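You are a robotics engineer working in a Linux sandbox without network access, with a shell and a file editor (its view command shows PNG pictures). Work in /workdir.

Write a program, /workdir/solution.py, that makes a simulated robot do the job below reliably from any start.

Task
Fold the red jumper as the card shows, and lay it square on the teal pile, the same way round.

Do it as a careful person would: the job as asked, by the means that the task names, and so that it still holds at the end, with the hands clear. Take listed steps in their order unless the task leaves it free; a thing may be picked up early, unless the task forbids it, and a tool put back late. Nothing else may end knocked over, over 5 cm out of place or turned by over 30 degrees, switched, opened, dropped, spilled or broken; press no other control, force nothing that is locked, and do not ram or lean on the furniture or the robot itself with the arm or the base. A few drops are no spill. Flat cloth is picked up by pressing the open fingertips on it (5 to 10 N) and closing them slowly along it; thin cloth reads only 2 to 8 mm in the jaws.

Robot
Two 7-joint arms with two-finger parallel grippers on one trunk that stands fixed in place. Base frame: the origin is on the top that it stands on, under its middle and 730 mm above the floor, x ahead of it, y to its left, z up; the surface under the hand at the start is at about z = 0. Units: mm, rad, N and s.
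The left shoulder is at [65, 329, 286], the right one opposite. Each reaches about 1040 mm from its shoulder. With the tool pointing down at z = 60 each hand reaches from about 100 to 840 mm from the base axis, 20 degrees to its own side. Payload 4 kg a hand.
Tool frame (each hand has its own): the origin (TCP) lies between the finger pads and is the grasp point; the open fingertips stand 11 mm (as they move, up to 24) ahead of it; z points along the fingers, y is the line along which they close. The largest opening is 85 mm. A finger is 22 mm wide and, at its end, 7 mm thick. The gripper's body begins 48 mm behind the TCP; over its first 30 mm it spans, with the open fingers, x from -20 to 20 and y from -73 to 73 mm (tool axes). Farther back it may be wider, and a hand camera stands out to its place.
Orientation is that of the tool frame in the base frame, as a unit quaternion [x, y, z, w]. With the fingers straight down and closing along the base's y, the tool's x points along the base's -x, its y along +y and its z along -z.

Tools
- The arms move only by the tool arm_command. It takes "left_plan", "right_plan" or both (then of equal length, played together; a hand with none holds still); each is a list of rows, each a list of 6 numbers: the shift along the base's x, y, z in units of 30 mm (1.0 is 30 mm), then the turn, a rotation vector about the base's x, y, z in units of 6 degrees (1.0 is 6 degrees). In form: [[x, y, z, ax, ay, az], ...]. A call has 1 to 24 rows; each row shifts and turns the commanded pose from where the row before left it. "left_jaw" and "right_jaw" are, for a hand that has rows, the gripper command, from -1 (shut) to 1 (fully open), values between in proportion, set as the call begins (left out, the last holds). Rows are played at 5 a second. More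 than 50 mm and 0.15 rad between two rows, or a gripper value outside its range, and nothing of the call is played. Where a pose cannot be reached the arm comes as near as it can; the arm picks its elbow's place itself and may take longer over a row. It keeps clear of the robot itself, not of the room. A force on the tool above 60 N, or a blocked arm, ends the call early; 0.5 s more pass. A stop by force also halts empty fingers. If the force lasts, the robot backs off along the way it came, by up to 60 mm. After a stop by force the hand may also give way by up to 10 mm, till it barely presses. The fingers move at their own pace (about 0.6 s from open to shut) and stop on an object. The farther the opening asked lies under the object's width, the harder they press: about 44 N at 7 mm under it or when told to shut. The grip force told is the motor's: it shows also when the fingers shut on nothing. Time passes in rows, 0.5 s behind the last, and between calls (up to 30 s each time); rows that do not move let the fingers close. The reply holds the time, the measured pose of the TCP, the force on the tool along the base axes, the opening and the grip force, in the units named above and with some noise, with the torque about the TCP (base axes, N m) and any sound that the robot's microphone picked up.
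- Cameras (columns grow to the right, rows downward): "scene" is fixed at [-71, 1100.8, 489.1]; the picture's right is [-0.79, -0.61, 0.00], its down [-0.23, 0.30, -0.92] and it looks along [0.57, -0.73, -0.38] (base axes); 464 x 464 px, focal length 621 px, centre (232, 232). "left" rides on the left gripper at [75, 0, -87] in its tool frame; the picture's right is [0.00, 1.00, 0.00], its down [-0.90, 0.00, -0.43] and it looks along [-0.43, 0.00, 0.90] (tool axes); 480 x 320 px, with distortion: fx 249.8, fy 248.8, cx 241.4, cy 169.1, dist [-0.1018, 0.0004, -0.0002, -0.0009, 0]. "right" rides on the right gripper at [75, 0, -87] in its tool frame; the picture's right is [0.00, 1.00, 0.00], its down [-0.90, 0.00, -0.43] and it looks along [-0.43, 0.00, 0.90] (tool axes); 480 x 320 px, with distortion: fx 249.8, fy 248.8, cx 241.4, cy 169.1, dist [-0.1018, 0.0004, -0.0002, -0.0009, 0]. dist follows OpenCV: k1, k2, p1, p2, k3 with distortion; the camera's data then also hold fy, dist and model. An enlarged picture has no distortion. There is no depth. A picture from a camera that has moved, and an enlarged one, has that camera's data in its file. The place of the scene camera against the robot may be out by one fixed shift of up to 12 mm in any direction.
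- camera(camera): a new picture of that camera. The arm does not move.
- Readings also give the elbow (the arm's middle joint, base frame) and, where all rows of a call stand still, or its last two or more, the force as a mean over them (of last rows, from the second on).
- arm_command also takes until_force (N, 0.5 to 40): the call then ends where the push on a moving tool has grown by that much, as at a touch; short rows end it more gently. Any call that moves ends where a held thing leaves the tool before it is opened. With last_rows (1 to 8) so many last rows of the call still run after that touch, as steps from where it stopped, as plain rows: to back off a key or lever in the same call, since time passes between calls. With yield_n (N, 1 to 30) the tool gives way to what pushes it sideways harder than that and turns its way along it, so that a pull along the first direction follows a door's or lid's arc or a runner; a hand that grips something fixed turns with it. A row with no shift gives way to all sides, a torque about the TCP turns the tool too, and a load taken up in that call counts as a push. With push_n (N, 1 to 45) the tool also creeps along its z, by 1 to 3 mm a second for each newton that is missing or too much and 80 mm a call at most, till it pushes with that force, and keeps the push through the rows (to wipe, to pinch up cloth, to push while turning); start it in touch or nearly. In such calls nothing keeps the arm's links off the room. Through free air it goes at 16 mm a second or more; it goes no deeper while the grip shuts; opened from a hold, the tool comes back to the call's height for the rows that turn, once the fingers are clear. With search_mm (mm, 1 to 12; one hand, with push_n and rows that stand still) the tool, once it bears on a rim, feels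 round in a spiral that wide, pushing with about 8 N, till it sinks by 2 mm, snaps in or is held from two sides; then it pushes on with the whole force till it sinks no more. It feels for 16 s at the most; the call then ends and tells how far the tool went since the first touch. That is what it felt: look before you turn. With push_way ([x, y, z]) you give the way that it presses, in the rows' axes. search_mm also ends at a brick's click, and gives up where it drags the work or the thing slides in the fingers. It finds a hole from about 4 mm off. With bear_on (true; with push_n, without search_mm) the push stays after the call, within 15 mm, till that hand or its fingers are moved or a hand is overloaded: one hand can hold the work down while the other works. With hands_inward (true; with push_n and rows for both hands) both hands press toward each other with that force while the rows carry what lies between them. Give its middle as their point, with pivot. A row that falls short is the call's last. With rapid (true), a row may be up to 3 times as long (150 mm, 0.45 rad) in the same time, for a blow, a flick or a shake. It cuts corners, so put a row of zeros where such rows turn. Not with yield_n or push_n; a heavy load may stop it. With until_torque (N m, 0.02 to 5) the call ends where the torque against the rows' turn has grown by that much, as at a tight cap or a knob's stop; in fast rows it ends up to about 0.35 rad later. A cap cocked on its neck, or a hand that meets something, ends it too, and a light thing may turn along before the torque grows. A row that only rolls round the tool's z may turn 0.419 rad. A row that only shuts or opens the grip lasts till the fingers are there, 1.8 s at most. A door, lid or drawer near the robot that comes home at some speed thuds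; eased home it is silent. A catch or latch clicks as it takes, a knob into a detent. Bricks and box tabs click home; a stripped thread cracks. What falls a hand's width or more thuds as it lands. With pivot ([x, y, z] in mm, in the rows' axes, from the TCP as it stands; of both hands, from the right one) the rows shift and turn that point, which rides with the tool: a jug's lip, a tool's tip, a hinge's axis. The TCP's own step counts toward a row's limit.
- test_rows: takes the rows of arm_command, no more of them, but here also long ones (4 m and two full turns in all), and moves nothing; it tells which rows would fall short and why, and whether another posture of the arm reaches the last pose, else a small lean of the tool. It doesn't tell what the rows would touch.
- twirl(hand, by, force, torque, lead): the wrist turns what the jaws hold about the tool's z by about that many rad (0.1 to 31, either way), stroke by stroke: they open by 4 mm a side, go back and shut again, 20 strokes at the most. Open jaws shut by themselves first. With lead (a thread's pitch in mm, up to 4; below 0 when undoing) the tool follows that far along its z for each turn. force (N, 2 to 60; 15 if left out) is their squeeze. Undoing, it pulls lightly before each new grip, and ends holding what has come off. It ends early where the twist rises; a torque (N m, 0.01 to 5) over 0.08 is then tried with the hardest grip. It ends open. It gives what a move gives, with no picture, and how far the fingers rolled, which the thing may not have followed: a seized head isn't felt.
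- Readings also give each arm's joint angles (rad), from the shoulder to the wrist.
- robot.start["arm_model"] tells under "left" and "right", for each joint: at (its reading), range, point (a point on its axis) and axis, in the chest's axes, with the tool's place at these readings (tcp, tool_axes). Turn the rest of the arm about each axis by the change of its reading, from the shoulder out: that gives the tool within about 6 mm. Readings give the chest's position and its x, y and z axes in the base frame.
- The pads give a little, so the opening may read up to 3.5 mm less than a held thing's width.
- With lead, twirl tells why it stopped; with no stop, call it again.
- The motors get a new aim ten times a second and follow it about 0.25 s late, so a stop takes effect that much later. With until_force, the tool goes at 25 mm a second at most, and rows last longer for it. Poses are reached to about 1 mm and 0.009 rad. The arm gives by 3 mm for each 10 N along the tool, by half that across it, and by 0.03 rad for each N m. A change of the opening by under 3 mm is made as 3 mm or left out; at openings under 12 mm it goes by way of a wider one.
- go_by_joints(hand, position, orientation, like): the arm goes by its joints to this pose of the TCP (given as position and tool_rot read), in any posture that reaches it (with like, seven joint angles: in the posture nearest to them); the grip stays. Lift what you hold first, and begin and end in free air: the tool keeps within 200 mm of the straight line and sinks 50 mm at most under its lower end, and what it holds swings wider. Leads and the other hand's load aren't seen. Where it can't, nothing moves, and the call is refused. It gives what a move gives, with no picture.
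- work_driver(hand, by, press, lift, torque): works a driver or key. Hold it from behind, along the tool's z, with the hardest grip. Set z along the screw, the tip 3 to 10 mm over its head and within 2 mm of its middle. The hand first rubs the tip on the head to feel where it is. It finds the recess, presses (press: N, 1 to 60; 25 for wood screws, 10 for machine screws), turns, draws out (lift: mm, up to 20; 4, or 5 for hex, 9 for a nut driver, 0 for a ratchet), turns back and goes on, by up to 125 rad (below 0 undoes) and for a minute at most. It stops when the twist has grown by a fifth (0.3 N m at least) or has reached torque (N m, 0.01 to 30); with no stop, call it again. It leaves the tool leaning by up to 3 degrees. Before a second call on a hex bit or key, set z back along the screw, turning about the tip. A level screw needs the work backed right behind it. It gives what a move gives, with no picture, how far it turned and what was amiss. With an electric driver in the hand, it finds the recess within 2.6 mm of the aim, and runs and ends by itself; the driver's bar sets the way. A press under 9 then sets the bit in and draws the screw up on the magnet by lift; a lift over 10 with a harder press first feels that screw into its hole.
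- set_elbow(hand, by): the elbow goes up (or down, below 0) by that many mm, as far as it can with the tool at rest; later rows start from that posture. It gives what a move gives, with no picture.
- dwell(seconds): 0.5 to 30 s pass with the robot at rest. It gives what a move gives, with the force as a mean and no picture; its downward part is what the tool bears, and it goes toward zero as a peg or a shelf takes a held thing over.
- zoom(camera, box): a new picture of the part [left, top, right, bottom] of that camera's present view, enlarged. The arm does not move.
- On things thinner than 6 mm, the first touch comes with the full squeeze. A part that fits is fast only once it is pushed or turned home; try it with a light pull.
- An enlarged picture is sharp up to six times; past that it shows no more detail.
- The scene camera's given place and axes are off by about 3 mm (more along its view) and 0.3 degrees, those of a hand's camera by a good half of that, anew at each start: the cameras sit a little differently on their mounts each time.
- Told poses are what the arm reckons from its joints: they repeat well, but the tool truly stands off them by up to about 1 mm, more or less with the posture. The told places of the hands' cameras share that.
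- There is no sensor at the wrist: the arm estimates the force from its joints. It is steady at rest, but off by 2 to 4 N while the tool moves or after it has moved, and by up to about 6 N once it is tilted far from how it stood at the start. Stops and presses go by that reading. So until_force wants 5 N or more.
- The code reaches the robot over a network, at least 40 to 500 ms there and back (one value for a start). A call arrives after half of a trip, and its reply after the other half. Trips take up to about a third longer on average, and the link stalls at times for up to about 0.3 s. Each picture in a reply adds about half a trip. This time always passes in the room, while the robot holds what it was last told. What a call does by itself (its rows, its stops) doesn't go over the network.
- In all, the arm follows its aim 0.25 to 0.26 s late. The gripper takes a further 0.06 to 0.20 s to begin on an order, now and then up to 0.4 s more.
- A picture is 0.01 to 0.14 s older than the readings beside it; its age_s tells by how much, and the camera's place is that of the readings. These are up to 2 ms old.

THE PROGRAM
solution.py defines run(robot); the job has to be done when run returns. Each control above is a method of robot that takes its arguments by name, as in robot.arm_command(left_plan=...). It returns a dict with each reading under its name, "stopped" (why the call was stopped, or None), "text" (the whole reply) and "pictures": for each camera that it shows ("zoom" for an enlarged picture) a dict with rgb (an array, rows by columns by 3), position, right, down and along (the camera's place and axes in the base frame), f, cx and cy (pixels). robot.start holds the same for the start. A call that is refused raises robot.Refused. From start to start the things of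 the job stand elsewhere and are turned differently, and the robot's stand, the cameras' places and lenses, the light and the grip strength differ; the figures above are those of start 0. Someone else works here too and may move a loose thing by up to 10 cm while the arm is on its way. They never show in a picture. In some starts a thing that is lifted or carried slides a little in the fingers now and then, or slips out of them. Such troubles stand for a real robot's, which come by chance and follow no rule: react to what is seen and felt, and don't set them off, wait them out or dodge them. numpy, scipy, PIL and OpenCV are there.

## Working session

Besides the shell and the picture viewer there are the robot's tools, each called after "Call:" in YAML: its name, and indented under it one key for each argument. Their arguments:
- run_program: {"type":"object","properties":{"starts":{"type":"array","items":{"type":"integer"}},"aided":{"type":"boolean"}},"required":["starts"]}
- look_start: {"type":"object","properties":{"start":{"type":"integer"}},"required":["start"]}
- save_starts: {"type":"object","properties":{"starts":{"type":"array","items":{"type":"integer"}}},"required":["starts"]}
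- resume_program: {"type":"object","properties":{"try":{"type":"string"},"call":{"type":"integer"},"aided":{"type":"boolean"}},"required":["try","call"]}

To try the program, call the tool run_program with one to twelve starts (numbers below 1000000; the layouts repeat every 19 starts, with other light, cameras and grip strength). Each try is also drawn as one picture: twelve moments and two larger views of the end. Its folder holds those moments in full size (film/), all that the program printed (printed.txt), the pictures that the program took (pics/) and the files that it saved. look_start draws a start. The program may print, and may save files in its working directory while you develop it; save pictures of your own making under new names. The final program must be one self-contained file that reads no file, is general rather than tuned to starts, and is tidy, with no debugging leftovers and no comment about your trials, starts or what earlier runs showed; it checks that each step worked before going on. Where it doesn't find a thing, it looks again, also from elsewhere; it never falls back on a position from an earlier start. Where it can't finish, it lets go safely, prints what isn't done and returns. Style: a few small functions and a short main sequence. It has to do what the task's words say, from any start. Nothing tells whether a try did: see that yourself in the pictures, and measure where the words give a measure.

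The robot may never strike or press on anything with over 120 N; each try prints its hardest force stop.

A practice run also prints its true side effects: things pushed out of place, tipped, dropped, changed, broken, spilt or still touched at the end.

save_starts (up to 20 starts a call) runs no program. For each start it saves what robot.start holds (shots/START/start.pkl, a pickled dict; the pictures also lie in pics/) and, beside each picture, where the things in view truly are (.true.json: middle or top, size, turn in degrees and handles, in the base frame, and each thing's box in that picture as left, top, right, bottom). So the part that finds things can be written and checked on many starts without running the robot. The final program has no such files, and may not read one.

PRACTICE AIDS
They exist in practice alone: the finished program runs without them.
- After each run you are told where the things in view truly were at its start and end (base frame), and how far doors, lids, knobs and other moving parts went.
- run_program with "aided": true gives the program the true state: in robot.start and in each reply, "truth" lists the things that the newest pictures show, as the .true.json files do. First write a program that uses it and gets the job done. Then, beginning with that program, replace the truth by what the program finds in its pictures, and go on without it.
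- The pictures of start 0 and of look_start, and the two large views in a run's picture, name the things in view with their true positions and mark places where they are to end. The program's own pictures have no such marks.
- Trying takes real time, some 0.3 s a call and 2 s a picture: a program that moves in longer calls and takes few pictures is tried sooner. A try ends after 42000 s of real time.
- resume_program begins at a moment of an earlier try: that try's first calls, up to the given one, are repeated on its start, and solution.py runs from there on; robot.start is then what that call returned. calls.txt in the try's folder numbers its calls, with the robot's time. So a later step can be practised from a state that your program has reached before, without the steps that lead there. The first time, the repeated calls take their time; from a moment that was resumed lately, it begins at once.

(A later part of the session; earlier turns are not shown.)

```bash
cd /workdir && cat src/d_steps.py
```

```text
# ---------------------------------------------------------------- finding the things

def locate_card(arms):
    """Finds the card, and with it the wall, and lowers the hands clear of the shelf."""
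    for camera in ('scene', 'left', 'right', 'scene'):
        card = find_card(arms.picture(camera))
        if card is not None:
            break
    else:
        raise Trouble('the card was not found')
    arms.card = card - [30, 0]
    arms.move({h: pose((min(p[0], arms.wall - 310), p[1]), 180, p[3]) for h, p in zip(HANDS, map(arms.pose, HANDS))}, jaw=40)
    for h, k in SIDE.items():
        arms.unwind(h, 60 * k)


def locate_pile(arms):
    """Looks for the pile from above, in front of the card, and measures the card from there too."""
    scene = arms.picture('scene')
    teal = largest_patch(sample(scene, redness(scene), GRID, 40) < TEAL, 9)
    before_card = arms.card - [170, 0]
    for xy in [teal.mean(0)] * (len(teal) > 100) + [before_card + [0, y] for y in (0, -130, 130)]:
        picture = look_down(arms, xy)
        card, pile = find_card(picture, arms.card), find_pile(picture)
        arms.card = arms.card if card is None else card
        if pile is not None:
            return pile
    raise Trouble('the teal pile was not found')


def locate_cuffs(arms):
    """Gives the grips on the two outermost tips; on a heap they are turned so that the sleeves untwist when lifted."""
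    scene = arms.picture('scene')
    free = (GRID[..., 0] < arms.wall - 50) & (GRID[..., 1] < arms.card[1] - 200)
    heap = largest_patch((sample(scene, redness(scene), GRID, 45) > RED) & free)
    heap = heap if len(heap) > 300 else look(arms, 0)
    spots = heap.mean(0) + [[30, 110], [30, -110]]
    for _ in range(5):
        arms.move({h: pose(xy, 180, outward(h, xy)) for h, xy in zip(HANDS, spots)})
        log(arms, 'heap')  # dev
        left, right = tips = np.array([find_tip(largest_patch(sample(p, redness(p), GRID, 8) > RED, link=25), way)
                                       for p, way in zip(map(arms.picture, HANDS), (85, -62))])
        say('    tips', left, right)  # dev
        beyond = (tips - spots)[:, 1] * [1, -1]
        if beyond.max() < 15 and beyond.min() > -90 and abs(tips - spots)[:, 0].max() < 130:
            ahead = bearing(left - right) - 90
            if length(left - right) > 300:
                return {'left': pose(left, 0, 90), 'right': pose(right, 0, 90)}
            return {'left': pose(left + 10 * unit(ahead), 0, ahead - 120), 'right': pose(right + 10 * unit(ahead), 0, ahead - 67)}
        out = max((left - right)[1] / 2 + 30, 110)
        spots = np.c_[np.minimum(tips[:, 0], arms.wall - 150), tips[:, 1].mean() + np.array([out, -out])]
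    raise Trouble('the cuffs were not found')


def clear_line(arms, pile):
    """A line along x with room for the spread sleeves on both sides."""
    if arms.wall - 58 - BODY_LENGTH < 150:
        raise Trouble('there is no room to spread it between the robot and the wall')
    corner = min(pile.at(u, v)[1] for u in (-92, 92) for v in (-92, 92))
    return Frame((0, min(max(-10, arms.card[1] - 645), arms.card[1] - 445, corner - 355)), 0)


# ---------------------------------------------------------------- the steps, each with its fault in mm

TAUT, LIGHT_PRESS = 2.6, 5.5
HEM_TO_NECK, BITE, BAND_ON_PILE = 24, 60, 12


def pull_between(arms):
    """The force with which the cloth draws the hands together."""
    forces = arms.robot.dwell(seconds=0.8)
    return (forces['right_wrist_force'][1] - forces['left_wrist_force'][1]) / 2


def check_cuffs(arms, y):
    """If a cuff has slipped, trails the jumper over the table by the other one, so that both show again."""
    holding = [h for h in HANDS if arms.width(h) > EMPTY]
    if len(holding) == 1:
        hand, k, x = holding[0], SIDE[holding[0]], arms.wall - 370
        arms.move({OTHER[hand]: aside(arms, OTHER[hand], y - 60 * k)})
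        arms.move({hand: [pose((x, y + v * k), z, 90) for v, z in ((100, 320), (-150, 300), (-150, 60), (330, 20))]})
    check_held(arms, HANDS)


def lay_out(arms, line):
    """Hangs the jumper taut by its cuffs and draws it onto the table, the hem folded back toward the robot."""
    grips, y = locate_cuffs(arms), line.origin[1]
    for h in ('right', 'left'):
        arms.unwind(h, grips[h][3])
    pinch(arms, grips, 30, press=-0.5)
    show_truth(arms)  # dev
    cuff = {'left': y + 343, 'right': y - 273}
    start, end = np.interp(abs(y + 35), [60, 100], [146, 130]), np.clip(arms.wall - 285, 347, 430)

    def draw(*way):
        ways = {h: [pose((x, cuff[h] + out * k), z, 90 - turn * k, (lean, 0)) for x, out, z, turn, lean in way] for h, k in SIDE.items()}
        arms.move({h: [shifted(p, (-arms.overlap(p[:3], 33), 0)) for p in ways[h]] for h in HANDS})
        check_cuffs(arms, y)
    arms.move({h: [shifted(g, (-25, 0), 100), pose((min(390, arms.wall - 320), (g[1] + cuff[h]) / 2), 200, (g[3] + 100) / 2)]
               for h, g in grips.items()})
    log(arms, 'lift', True)  # dev
    for h in (h for h in HANDS if arms.swing(h) < -25):
        arms.unwind(h)
    draw((start, 0, 325, 0, -48))
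    log(arms, 'slack', True)  # dev
    slack = pull_between(arms)
    for _ in range(4):
        draw((start, 27, 325, 0, -48))
        pull = pull_between(arms) - slack
        log(arms, f'up {slack:.1f} {pull:.1f}')  # dev
        if pull > TAUT or cuff['right'] < y - 310:
            break
        cuff['right'] -= 15
    cuff['right'] += np.clip(8 * (pull - 3.6), 0, 22)
    draw((start, 0, 315, 20, -46))
    arms.hold(HANDS, None)
    draw((start + 3, 0, 180, 20, -30), (end - 17, 4, 35, 20, 0), (end, 4, 12, 20, 0))
    log(arms, 'drawn', True)  # dev
    arms.hold(HANDS, 40)


def turn_hem_out(arms, line, points):
    """Takes the hem by its corners and lays it over, away from the robot."""
    if not 140 < edge(points, 0, 1, -60, 60) - edge(points, 0, -1, -60, 60) < 270 or np.ptp(points[:, 1]) < 500:
        raise Trouble('the corners of the hem were not found')
    middle = np.median(points[:, 1])
    points = points[abs(points[:, 1] - middle) < 180]
    crease, grips = edge(points, 0, 1, middle - 90, middle + 90), {}
    outer = 'left' if line.at(0, middle)[1] > 0 else 'right'
    for h, k in SIDE.items():
        v = points[np.argmax(points @ [-1, 0.8 * k]), 1] - 16 * k
        xy = line.at(edge(points, 0, -1, v - 10, v + 10) + 24, v)
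        grips[h] = pose(xy, 0, outward(h, xy) if h == outer else 90 * SIDE[outer], (4, 0))
    say('    hem', *[g[:2] for g in grips.values()], crease)  # dev
    pinch(arms, grips, 34, line.u)
    (x, y), across = (grips['left'] + grips['right'])[:2] / 2, (grips['left'] - grips['right'])[:2]
    half, radius = length(across)[0] / 2 + 3, np.clip(crease - x, 170, 190)
    end, straight = min(crease + radius + 20, arms.wall - 90), y - radius * across[0] / across[1]

    def draw(*way):
        arms.move({h: [pose((x, y + half * k), z, 90 * SIDE[outer], (lean, 0)) for x, y, z, lean in way] for h, k in SIDE.items()})
    draw((x + 0.3 * radius, y, 0.5 * radius, 0), (crease, straight, 0.95 * radius, 0),
         (crease + 0.7 * radius, straight, 0.65 * radius, 0), (end, straight, 8, -10))
    log(arms, 'flipped')  # dev
    arms.hold(HANDS, 22)
    draw(*[(end + x, straight, 6, 0) for x in (12, 24, 36)])


def spread(arms, line, _):
    """Spreads the jumper face down, its neck toward the robot."""
    lay_out(arms, line)
    turn_hem_out(arms, line, line.local(look(arms, line.origin[1])))


def wall_fault(points, wall):
    """How much too near to the wall the hem is, or would be if the body lay flat."""
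    return max(points[:, 0].max(), points[:, 0].min() + BODY_LENGTH + 5) - (wall - 58)


def spread_fault(points, wall):
    """How much more is missing of the length or the width than smoothing brings back."""
    wave, points = np.clip(wall_fault(points, wall), 0, 65), find_body(points).local(points)
    neck = points[:, 0].min()
    narrow = [least - min(sides(points, u) * [1, -1]) for u, least in ((neck + 39, 62), (260, 105), (340, 80))]
    return max(neck - max(60, 14 + wave), max(narrow) - wave)


def draw_back(arms, line, points):
    """Draws the spread jumper by its shoulders away from the wall, and toward the line if it is far off."""
    body, by = find_body(points + line.origin), wall_fault(points, arms.wall) + 16
    neck, off = body.local(points + line.origin)[:, 0].min(), line.local(body.origin)[1]
    way = -by * body.u - np.clip(off - np.clip(off, -25, 25), -0.7 * by, 0.7 * by) * body.v
    grips = {h: pose(body.at(neck + 48, 88 * k), 0, body.angle + 90 * k, 6 * body.u - 6 * k * body.v) for h, k in SIDE.items()}
    arms.move({h: shifted(g, z=130) for h, g in grips.items()})
    pinch(arms, grips, 34, body.u)
    arms.move({h: [shifted(g, way / 2, 16), shifted(g, way, 8) + pose((0, 0), 0, 0, 10 * body.u)]
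               for h, g in grips.items()}, step=25)
    let_go(arms, HANDS, -30 * body.u)


def unroll_hem(arms, line, points):
    """Strokes the hem out to full length where it lies doubled back."""
    body = find_body(points + line.origin)
    points, ways = body.local(points + line.origin), {}
    missing = points[:, 0].min()
    for h, k in SIDE.items():
        start, end = edge(points, 0, 1, 70 * k - 20, 70 * k + 20) - missing - 32, BODY_LENGTH + missing + 12
        way = [pose(body.at(u, 90 * k), z, body.angle + 90 * k, -6 * k * body.v)
               for u, z in ((start, 80), (start, 8), (end, 8), (end - 10, 60))]
        ways[h] = [shifted(p, (-arms.overlap(p[:3], 56), 0)) for p in way]
    arms.move({h: way[0] for h, way in ways.items()}, jaw=22)
    arms.move({h: way[1:] for h, way in ways.items()}, step=20)
    log(arms, 'unrolled')  # dev


def smooth(arms, line, points):
    step = draw_back if wall_fault(points, arms.wall) > 0 else unroll_hem
    step(arms, line, points)


def smooth_fault(points, wall):
    return max(wall_fault(points, wall), find_body(points).local(points)[:, 0].min() - 8)


def side_excess(points, k):
    """How far that side stands out beyond its fold line, at the shoulder, at the hem and between them."""
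    return [max(k * sides(points, u)) - limit for u, limit in
            ((48, FOLD_AT_SHOULDER + 18), (BODY_LENGTH - 17, FOLD_AT_HEM + 18), (260, FOLD_AT_HEM + 16))]


def stroke_side(arms, body, hand):
    """Strokes the middle of a folded side inward where it stands up."""
    k = SIDE[hand]
    arms.move({OTHER[hand]: aside(arms, OTHER[hand], body.origin[1])})
    arms.move({hand: [pose(body.at(255, k * v), z, body.angle + 90 * k) for v, z in ((135, 120), (135, 20), (80, 17), (35, 12), (35, 90))]},
              jaw=44, step=30)


def fold_side(arms, body, points, hand):
    """Folds that hand's side of the body in, by the shoulder and the corner of the hem."""
    k, y, other = SIDE[hand], body.origin[1], OTHER[hand]
    inward, folds = -k * body.v, []
    for excess, (u, out, line, z, lean) in zip(side_excess(points, k), (
            (62, SHOULDER_OUT, FOLD_AT_SHOULDER, 16, 6),
            (BODY_LENGTH - 17, min(max(k * sides(points, BODY_LENGTH - 17)), 140), FOLD_AT_HEM, 11, 0))):
        flap = out - 26 - line
        grip = pose(body.at(u, k * (line + flap)), 0, body.angle, 6 * inward)
        if excess > 0:
            folds.append((grip, pose(body.at(u, k * (line - max(flap, 12))), z, body.angle, -25 * inward + lean * body.u), max(flap, 8) + 10))
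    if not folds:
        return stroke_side(arms, body, hand)
    jobs = dict(zip((hand, other), folds))
    if other in jobs:
        arms.move({hand: shifted(folds[0][0], (0, 30 * k), 130), other: pose((arms.wall - 210, y - 130 * k), 170, body.angle)})
        arms.move({other: shifted(folds[1][0], z=100)})
    else:
        arms.move({hand: shifted(folds[0][0], z=150), other: aside(arms, other, y)})
    pinch(arms, {h: job[0] for h, job in jobs.items()}, 36, inward)
    ways = {h: list(arc(arms.pose(h), *job[1:])) for h, job in jobs.items()}
    if other in jobs:
        ways = {hand: [arms.pose(hand)] * 3 + ways[hand], other: ways[other] + ways[other][-1:] * 3}
    arms.move(ways, step=30)
    let_go(arms, jobs, 32 * inward)
    if other in jobs:
        arms.move({other: pose((arms.wall - 240, y - 160 * k), 170, 0), hand: pose((folds[0][0][0], y + 160 * k), 150, 0)})


def side_fault(points, hand):
    return max(side_excess(points, SIDE[hand]))


def lay_sleeve(arms, body, points, hand):
    """Swings the sleeve over by its cuff and lays it down along the body."""
    k = SIDE[hand]
    cuff, direction = find_cuff(points, k)
    root, start = np.array([42, k * (2 * FOLD_AT_SHOULDER - SHOULDER_OUT)]), cuff - 24 * unit(direction)
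    (du, dv), radius = start - root, length(start - root)[0]
    final = -k * np.degrees(np.arcsin(min((abs(root[1]) + 38) / radius, 0.5)))
    heading, turn, along = body.angle + direction - 90 * k, 180 * k - direction + final, unit(body.angle + final)
    inward = -unit(body.angle + direction)
    grip = pose(body.at(*start), 0, heading, 6 * inward)
    arms.move({hand: shifted(grip, z=130), OTHER[hand]: aside(arms, OTHER[hand], body.origin[1])})
    pinch(arms, {hand: grip}, 36, inward)
    way = [pose(body.at(*(root + [du - 4, out * dv])), up * abs(dv), heading + part * turn)
           for out, up, part in ((0.88, 0.3, 0.05), (0.58, 0.7, 0.25), (0, 0.9, 0.5))]
    for part in (0.35, 0.7):
        ray = (1 - part) * np.array([du, 0, abs(dv)]) + part * radius * np.array([*unit(final), 0])
        ray *= 0.93 * radius / length(ray)
        way.append(pose(body.at(*(root + ray[:2])), ray[2] + 8, heading + turn * (1 + part) / 2, -15 * part * along))
    way.append(pose(body.at(*(root + (radius - 3) * unit(final))), 15, heading + turn, -20 * along))
    arms.move({hand: way}, step=35)
    let_go(arms, [hand], 25 * along)


def sleeve_fault(points, hand):
    return np.sort(SIDE[hand] * points[:, 1])[-40] - 125


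def fold_hem(arms, body, points):
    """Folds the hem up to the shoulders."""
    upper, lower = sides(points, 55).mean(), sides(points, BODY_LENGTH - 14).mean()
    u = points[abs(points[:, 1] - upper) < 60, 0].min() + HEM_TO_NECK + 26
    hem = {h: edge(points, 0, 1, lower + 62 * k - 10, lower + 62 * k + 10) - 26 for h, k in SIDE.items()}
    arms.move({h: pose((arms.wall - 320, body.origin[1] + 130 * k), 120, 90 * k) for h, k in SIDE.items()})
    pinch(arms, {h: pose(body.at(hem[h], lower + 62 * k), 0, body.angle + 90 * k, -6 * body.u - 10 * k * body.v)
                 for h, k in SIDE.items()}, 36, -body.u)
    arms.move({h: arc(arms.pose(h), pose(body.at(u, upper + 62 * k), 23, body.angle + 90 * k, 22 * body.u - 10 * k * body.v),
                      0.43 * (hem[h] - u), 8) for h, k in SIDE.items()}, step=35)
    let_go(arms, HANDS, -34 * body.u, 28)


def hem_fault(points):
    return np.ptp(points[:, 0]) - 225


def repeat(arms, frame, points, step, fault, *hand, tries=3):
    """Does a step for as long as a new look shows its fault, and gives the jumper's points in the frame."""
    def left_over():
        try:
            return np.inf if points is None else fault(points, *hand)
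        except Trouble:
            return np.inf
    for _ in range(tries):
        if left_over() <= 0:
            break
        try:
            step(arms, frame, points, *hand)
        except Trouble:
            say(traceback.format_exc().splitlines()[-1])  # dev
            put_down(arms)
        points = frame.local(look(arms, frame.origin[1]))
        say('   ', step.__name__, *hand, 'fault', np.round(left_over()), widths(points) if len(points) else '')  # dev
    if left_over() > 25:
        raise Trouble(f"the step '{step.__name__.replace('_', ' ')}' did not work")
    return points


def carry(arms, way, jaw=0):
    """Takes the hands side by side through (place, height, direction, lean along it, how far the cloth is laid over).

    A leaning hand holds the cloth by one corner of its fingertips, so that corner is put in place.
    """
    goals = {h: [] for h in HANDS}
    for xy, z, angle, lean, over in way:
        frame, (up, ahead) = Frame(xy, angle), unit(90 * over)
        poses = {h: pose(frame.at(0, 66 * k), z, angle + 90, lean * frame.u - (1 + 11 * k) * frame.v) for h, k in SIDE.items()}
        turns, resting = arms.eased({h: np.array([p, p]) for h, p in poses.items()}), arms.touching(poses, jaw, -z)
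        for h, p in poses.items():
            corner = 16 * abs(turns[h][1].apply([1, 0, 0]) @ [*(ahead * frame.u), up])
            lag = corner * ahead + over * 11 * abs(turns[h][1].apply([1, 0, 0])[2])
            goals[h].append(shifted(p, -lag * frame.u, over * (resting[h][2] - z) - corner * up))
    arms.move(goals, jaw, step=35, turn=6)


def take_packet(arms, packet, width):
    """Pinches all layers at the collar end, one hand after the other so that each can stand upright."""
    grips = {h: pose(packet.at(0, 65 * k), 0, packet.angle + 90, 7 * packet.u) for h, k in SIDE.items()}
    arms.move({h: pose((arms.wall - 380, packet.origin[1] + 160 * k), 170, 90 if k > 0 else 0) for h, k in SIDE.items()})
    arms.unwind('right', 90)
    arms.unwind('left')
    pinch(arms, {'left': grips['left']}, width, packet.u, 1.5, ALL_LAYERS)
    lean = arms.leant('right', shifted(grips['right'], -width / 2 * packet.u))[4:] - 20 * packet.v
    arms.move({'left': pose(grips['left'][:2], 17, packet.angle + 90, lean)})
    pinch(arms, {'right': grips['right']}, width, packet.u, 1.5, ALL_LAYERS)


def pick_up(arms, body, points):
    """Takes the folded jumper, after a new look if it was not caught; gives where it is held and the length beyond."""
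    for _ in range(3):
        packet, size = find_packet(body, points)
        packet = Frame(packet.at(BITE, 0), packet.angle)
        say('    packet', packet.origin, packet.angle, size)  # dev
        try:
            take_packet(arms, packet, BITE + 4)
            return packet, size - BITE + 5
        except Trouble:
            put_down(arms)
            points = body.local(look(arms, body.origin[1]))
    raise Trouble('the folded jumper could not be picked up')


def turn_onto_pile(arms, body, points, pile):
    """Lifts the folded jumper by its collar end and lays it over onto the pile, face up."""
    packet, hang = pick_up(arms, body, points)
    carry(arms, [(packet.at(u, 0), z, packet.angle, 0, 0) for u, z in ((15, 65), (55, 130), (80, 180), (80, 240))])
    log(arms, 'lifted'); snap(arms, 'left'); show_truth(arms)  # dev
    check_held(arms, HANDS)
    pile, down = Frame(pile.at(0, -2), pile.angle), -100 + 0.12 * max(10 - pile.angle, 0)
    carry(arms, [((max(arms.wall - 400, 250), (packet.origin[1] + pile.origin[1]) / 2), 255, pile.angle / 2, 0, 0),
                 (pile.at(-20, 0), 260, pile.angle, 0, 0), (pile.at(down, 0), hang + 90, pile.angle, 0, 0)])
    arms.robot.dwell(seconds=1)
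    check_held(arms, HANDS)
    log(arms, 'over', True)  # dev
    last = down + hang
    carry(arms, [(pile.at(down + on * (last - down), 0), 63 + up * (hang - 4), pile.angle, -45 * min(1.3 * on, 1), on)
                 for on, up in ((0.03, 1), (0.3, 0.83), (0.62, 0.55), (0.88, 0.24), (1, 0))])
    log(arms, 'placed'); snap(arms, 'scene'); show_truth(arms)  # dev
    carry(arms, [(pile.at(last, 0), 59, pile.angle, -45, 1)], 28)
    carry(arms, [(pile.at(last + u, 0), z, pile.angle, lean, 1) for u, z, lean in
                 ((25, 61, -12), (BITE + 5, 59, -12), (BITE + 5, 150, -10))], 28)
    arms.move({'right': aside(arms, 'right', pile.origin[1] - 100) + pose((0, 0), 0, 90), 'left': pose(pile.at(0, 40), 240, 90)})


def stroke(arms, pile, way, width, **manner):
    """Takes the left hand's open fingertips, side by side across the pile, through (u, v, z, turn)."""
    poses = [pose(pile.at(u, v), z + 1 - drawn_back(width), pile.angle + turn, -6 * pile.u) for u, v, z, turn in way]
    arms.move({'left': [arms.leant('left', p, NEAREST + 16) for p in poses]}, jaw=width, **manner)


def comb(arms, pile):
    """Strokes over the collar, so that it unfolds and spreads; the less the top layer may come along, the shorter."""
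    part = np.clip((BAND_ON_PILE - find_band(look_down(arms, pile.origin), pile)[0]) / 36, 0.3, 1)
    stroke(arms, pile, [(90 - part * back, 0, z, 0) for back, z in ((70, 140), (70, 67), (50, 66))], 44, step=30)
    stroke(arms, pile, [(90 - part * back, 0, z, 0) for back, z in ((40, 63), (30, 62), (0, 62), (0, 140))], 85, step=30)


def press_lightly(arms, pile, u, v, turn):
    """Lowers the fingertips till they just hold the top layer, and gives their height; more would drag the pile."""
    stroke(arms, pile, [(u, v, z, turn) for z in (150, 75)], 85)
    for z in PILE_HEIGHT + np.array([10, 8.5, 7, 5.5]):
        stroke(arms, pile, [(u, v, z, turn)] * 3, 85, pressing=True)
        log(arms, f'press {z}')  # dev
        if arms.state['left_wrist_force'][2] > LIGHT_PRESS:
            break
    return z


def draw_out(arms, pile):
    """Draws the top layer out to length and its collar to the middle; once the pile comes along, it is taut."""
    before = np.inf
    for _ in range(4):
        picture = look_down(arms, pile.origin)
        report(arms, pile, picture)  # dev
        (line, skew), moved = find_band(picture, pile), pile_shift(picture, pile)
        short, off = BAND_ON_PILE + moved - line, find_collar(picture, pile, line)
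        say('    band', round(line), round(skew), 'moved', round(moved), 'collar', off)  # dev
        if (short < 6 and abs(off) < 9) or moved > before + 8:
            return
        start, pull, before = line + 25, np.clip(1.15 * short + 4, 0, 26), min(before, moved)
        end = (start + pull, off - np.clip(1.3 * off, -18, 18))
        z = press_lightly(arms, pile, start, off, np.clip(skew, -pull, pull))
        stroke(arms, pile, [(*end, z, 0)], 85, step=12, pressing=True)
        log(arms, 'drew')  # dev
        stroke(arms, pile, [(*end, 140, 0)], 85)


def pat(arms, pile):
    """Presses the fold flat."""
    for v in (48, -48):
        above, on = (-55, v, 130, 0), (-55, v, 61, 0)
        stroke(arms, pile, [above], 48)
        stroke(arms, pile, [on, on], 48, step=25)
        log(arms, 'pat')  # dev
        stroke(arms, pile, [above], 48)


def tuck_in(arms, pile, k):
    """Nudges in what sticks out at that side, if the hand has room there beside the arm's foot."""
    for _ in range(2):
        u, out, side = find_bulge(look_down(arms, pile.origin), pile, k)
        say('    bulge', k, round(u), round(out), round(side), 'sw', arms.swing('left'))  # dev
        start, end = pile.at(u, out + 20 * k), pile.at(u, side + 5 * k)
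        if abs(out - side) < 12 or length(start - shoulder('left')[:2]) < 130:
            return
        way = [pose(xy, z, pile.angle + 90) for xy, z in ((start, 130), (start, 55), (end, 55), (start, 70), (start, 130))]
        way = [arms.touching({'left': arms.leant('left', p)}, 16, -p[2])['left'] for p in way]
        arms.move({'left': way[0]}, jaw=16)
        arms.move({'left': way[1:]}, step=15)


# ---------------------------------------------------------------- the job

def spread_flat(arms, line):
    """Gives the frame of the jumper, spread face down, and its points in that frame."""
    points = repeat(arms, line, None, spread, partial(spread_fault, wall=arms.wall))
    points = repeat(arms, line, points, smooth, partial(smooth_fault, wall=arms.wall), tries=7) + line.origin
    body = find_body(points)
    say('    frame', body.origin, body.angle, widths(body.local(points)))  # dev
    return body, body.local(points)


def fold(arms, body, points):
    """Sides and sleeves in, then the hem up to the shoulders."""
    for step, fault in ((fold_side, side_fault), (lay_sleeve, sleeve_fault)):
        for hand in HANDS:
            points = repeat(arms, body, points, step, fault, hand)
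    return repeat(arms, body, points, fold_hem, hem_fault)


def square_up(arms, pile):
    report(arms, pile, look_down(arms, pile.origin))  # dev
    comb(arms, pile)
    draw_out(arms, pile)
    pat(arms, pile)
    for k in SIDE.values():
        tuck_in(arms, pile, k)
    report(arms, pile, look_down(arms, pile.origin), True)  # dev
    if misfit(look_down(arms, pile.origin), pile) > 25:
        raise Trouble('it does not lie square on the pile')


def run(robot):
    arms = Arms(robot)
    arms = Arms(Spy(robot))  # dev
    try:
        locate_card(arms)
        body, points = spread_flat(arms, clear_line(arms, locate_pile(arms)))
        points = fold(arms, body, points)
        pile = locate_pile(arms)
        turn_onto_pile(arms, body, points, pile)
        square_up(arms, pile)
    except (Trouble, Knock, robot.Refused) as trouble:
        say(traceback.format_exc())  # dev
        if arms.card is not None:
            put_down(arms)
        print(f'The jumper is not folded onto the pile: {trouble}')
```

Call:
look_start:
  start: 4

```text
time_s: 0.0
left_position: [231.3, 296.6, 354.1]
left_tool_rot: [-0.001, 1.0, -0.001, -0.001]
left_wrist_force: [0.0, 0.0, 0.0]
left_ft_torque: [0.0, 0.0, 0.0]
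left_width: 85.2
left_grasp_force: 0.0
left_joint angles: [0.93, -0.408, 0.422, 1.981, 0.161, 1.538, 2.597]
left_elbow: [-34.1, 465.0, 672.9]
right_position: [460.0, 6.3, 235.4]
right_tool_rot: [-0.001, 1.0, 0.0, 0.0]
right_wrist_force: [0.0, 0.0, 0.0]
right_ft_torque: [0.0, 0.0, 0.0]
right_width: 85.2
right_grasp_force: 0.0
right_joint angles: [1.295, 0.782, 1.196, 1.354, -0.719, 1.471, 2.998]
right_elbow: [151.0, -42.9, 579.9]
chest position: [-0.1, 0.1, 285.6]
chest axes: [[1.0, 0.0004, 0.0], [-0.0004, 1.0, 0.0], [0.0, 0.0, 1.0]]
pictures: runs/051_start4/pics/000_scene.png, runs/051_start4/pics/000_right.png, runs/051_start4/pics/000_left.png
```

View /workdir/runs/051_start4/pics/000_scene.png

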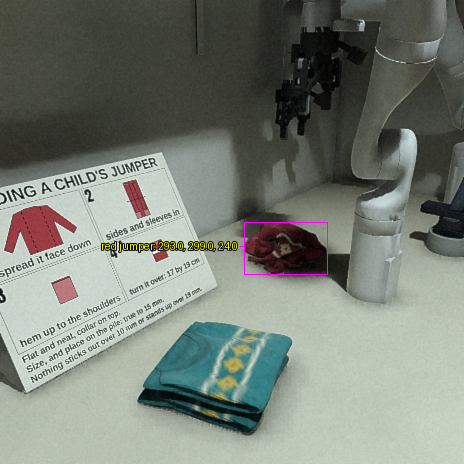

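View /workdir/runs/051_start4/pics/000_right.png

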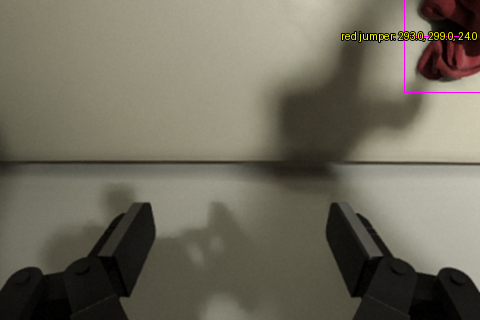

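View /workdir/runs/051_start4/pics/000_left.png

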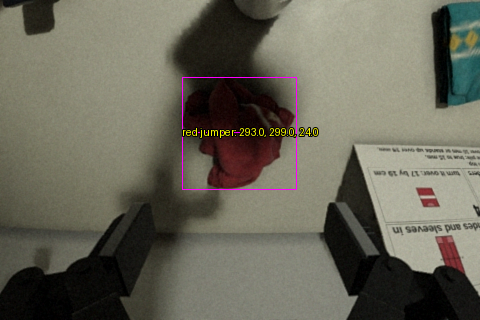

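```bash
cd /workdir && ls shots | head -30; for s in 4 23; do ls shots/$s shots/$s/pics 2>/dev/null; done; cat shots/4/pics/*scene*.true.json 2>/dev/null | head -80
```

```text
0
1
10
1014
11
12
13
14
15
16
17
18
1907
1910
1926
1929
1945
1948
1964
1967
1983
1986
2
2002
2021
2040
2059
2078
2097
2116
shots/4:
pics
start.pkl

shots/4/pics:
000_left.json
000_left.png
000_left.true.json
000_right.json
000_right.png
000_right.true.json
000_scene.json
000_scene.png
000_scene.true.json
{"time_s": 0.0, "things": [{"name": "red jumper", "centre": [293.0, 299.0, 24.0], "corners": [[223.0, 343.0, 13.0], [229.0, 205.0, 2.0], [405.0, 241.0, 2.0], [340.0, 373.0, 2.0]], "top_z": 88.0, "own_corners": [[265.0, 393.0, 5.0], [409.0, 258.0, 3.0], [333.0, 271.0, 9.0], [246.0, 272.0, 3.0]], "lies_open": 0.2, "neck": [343.0, 348.0, 1.0], "box": [244, 222, 327, 274]}]}
```

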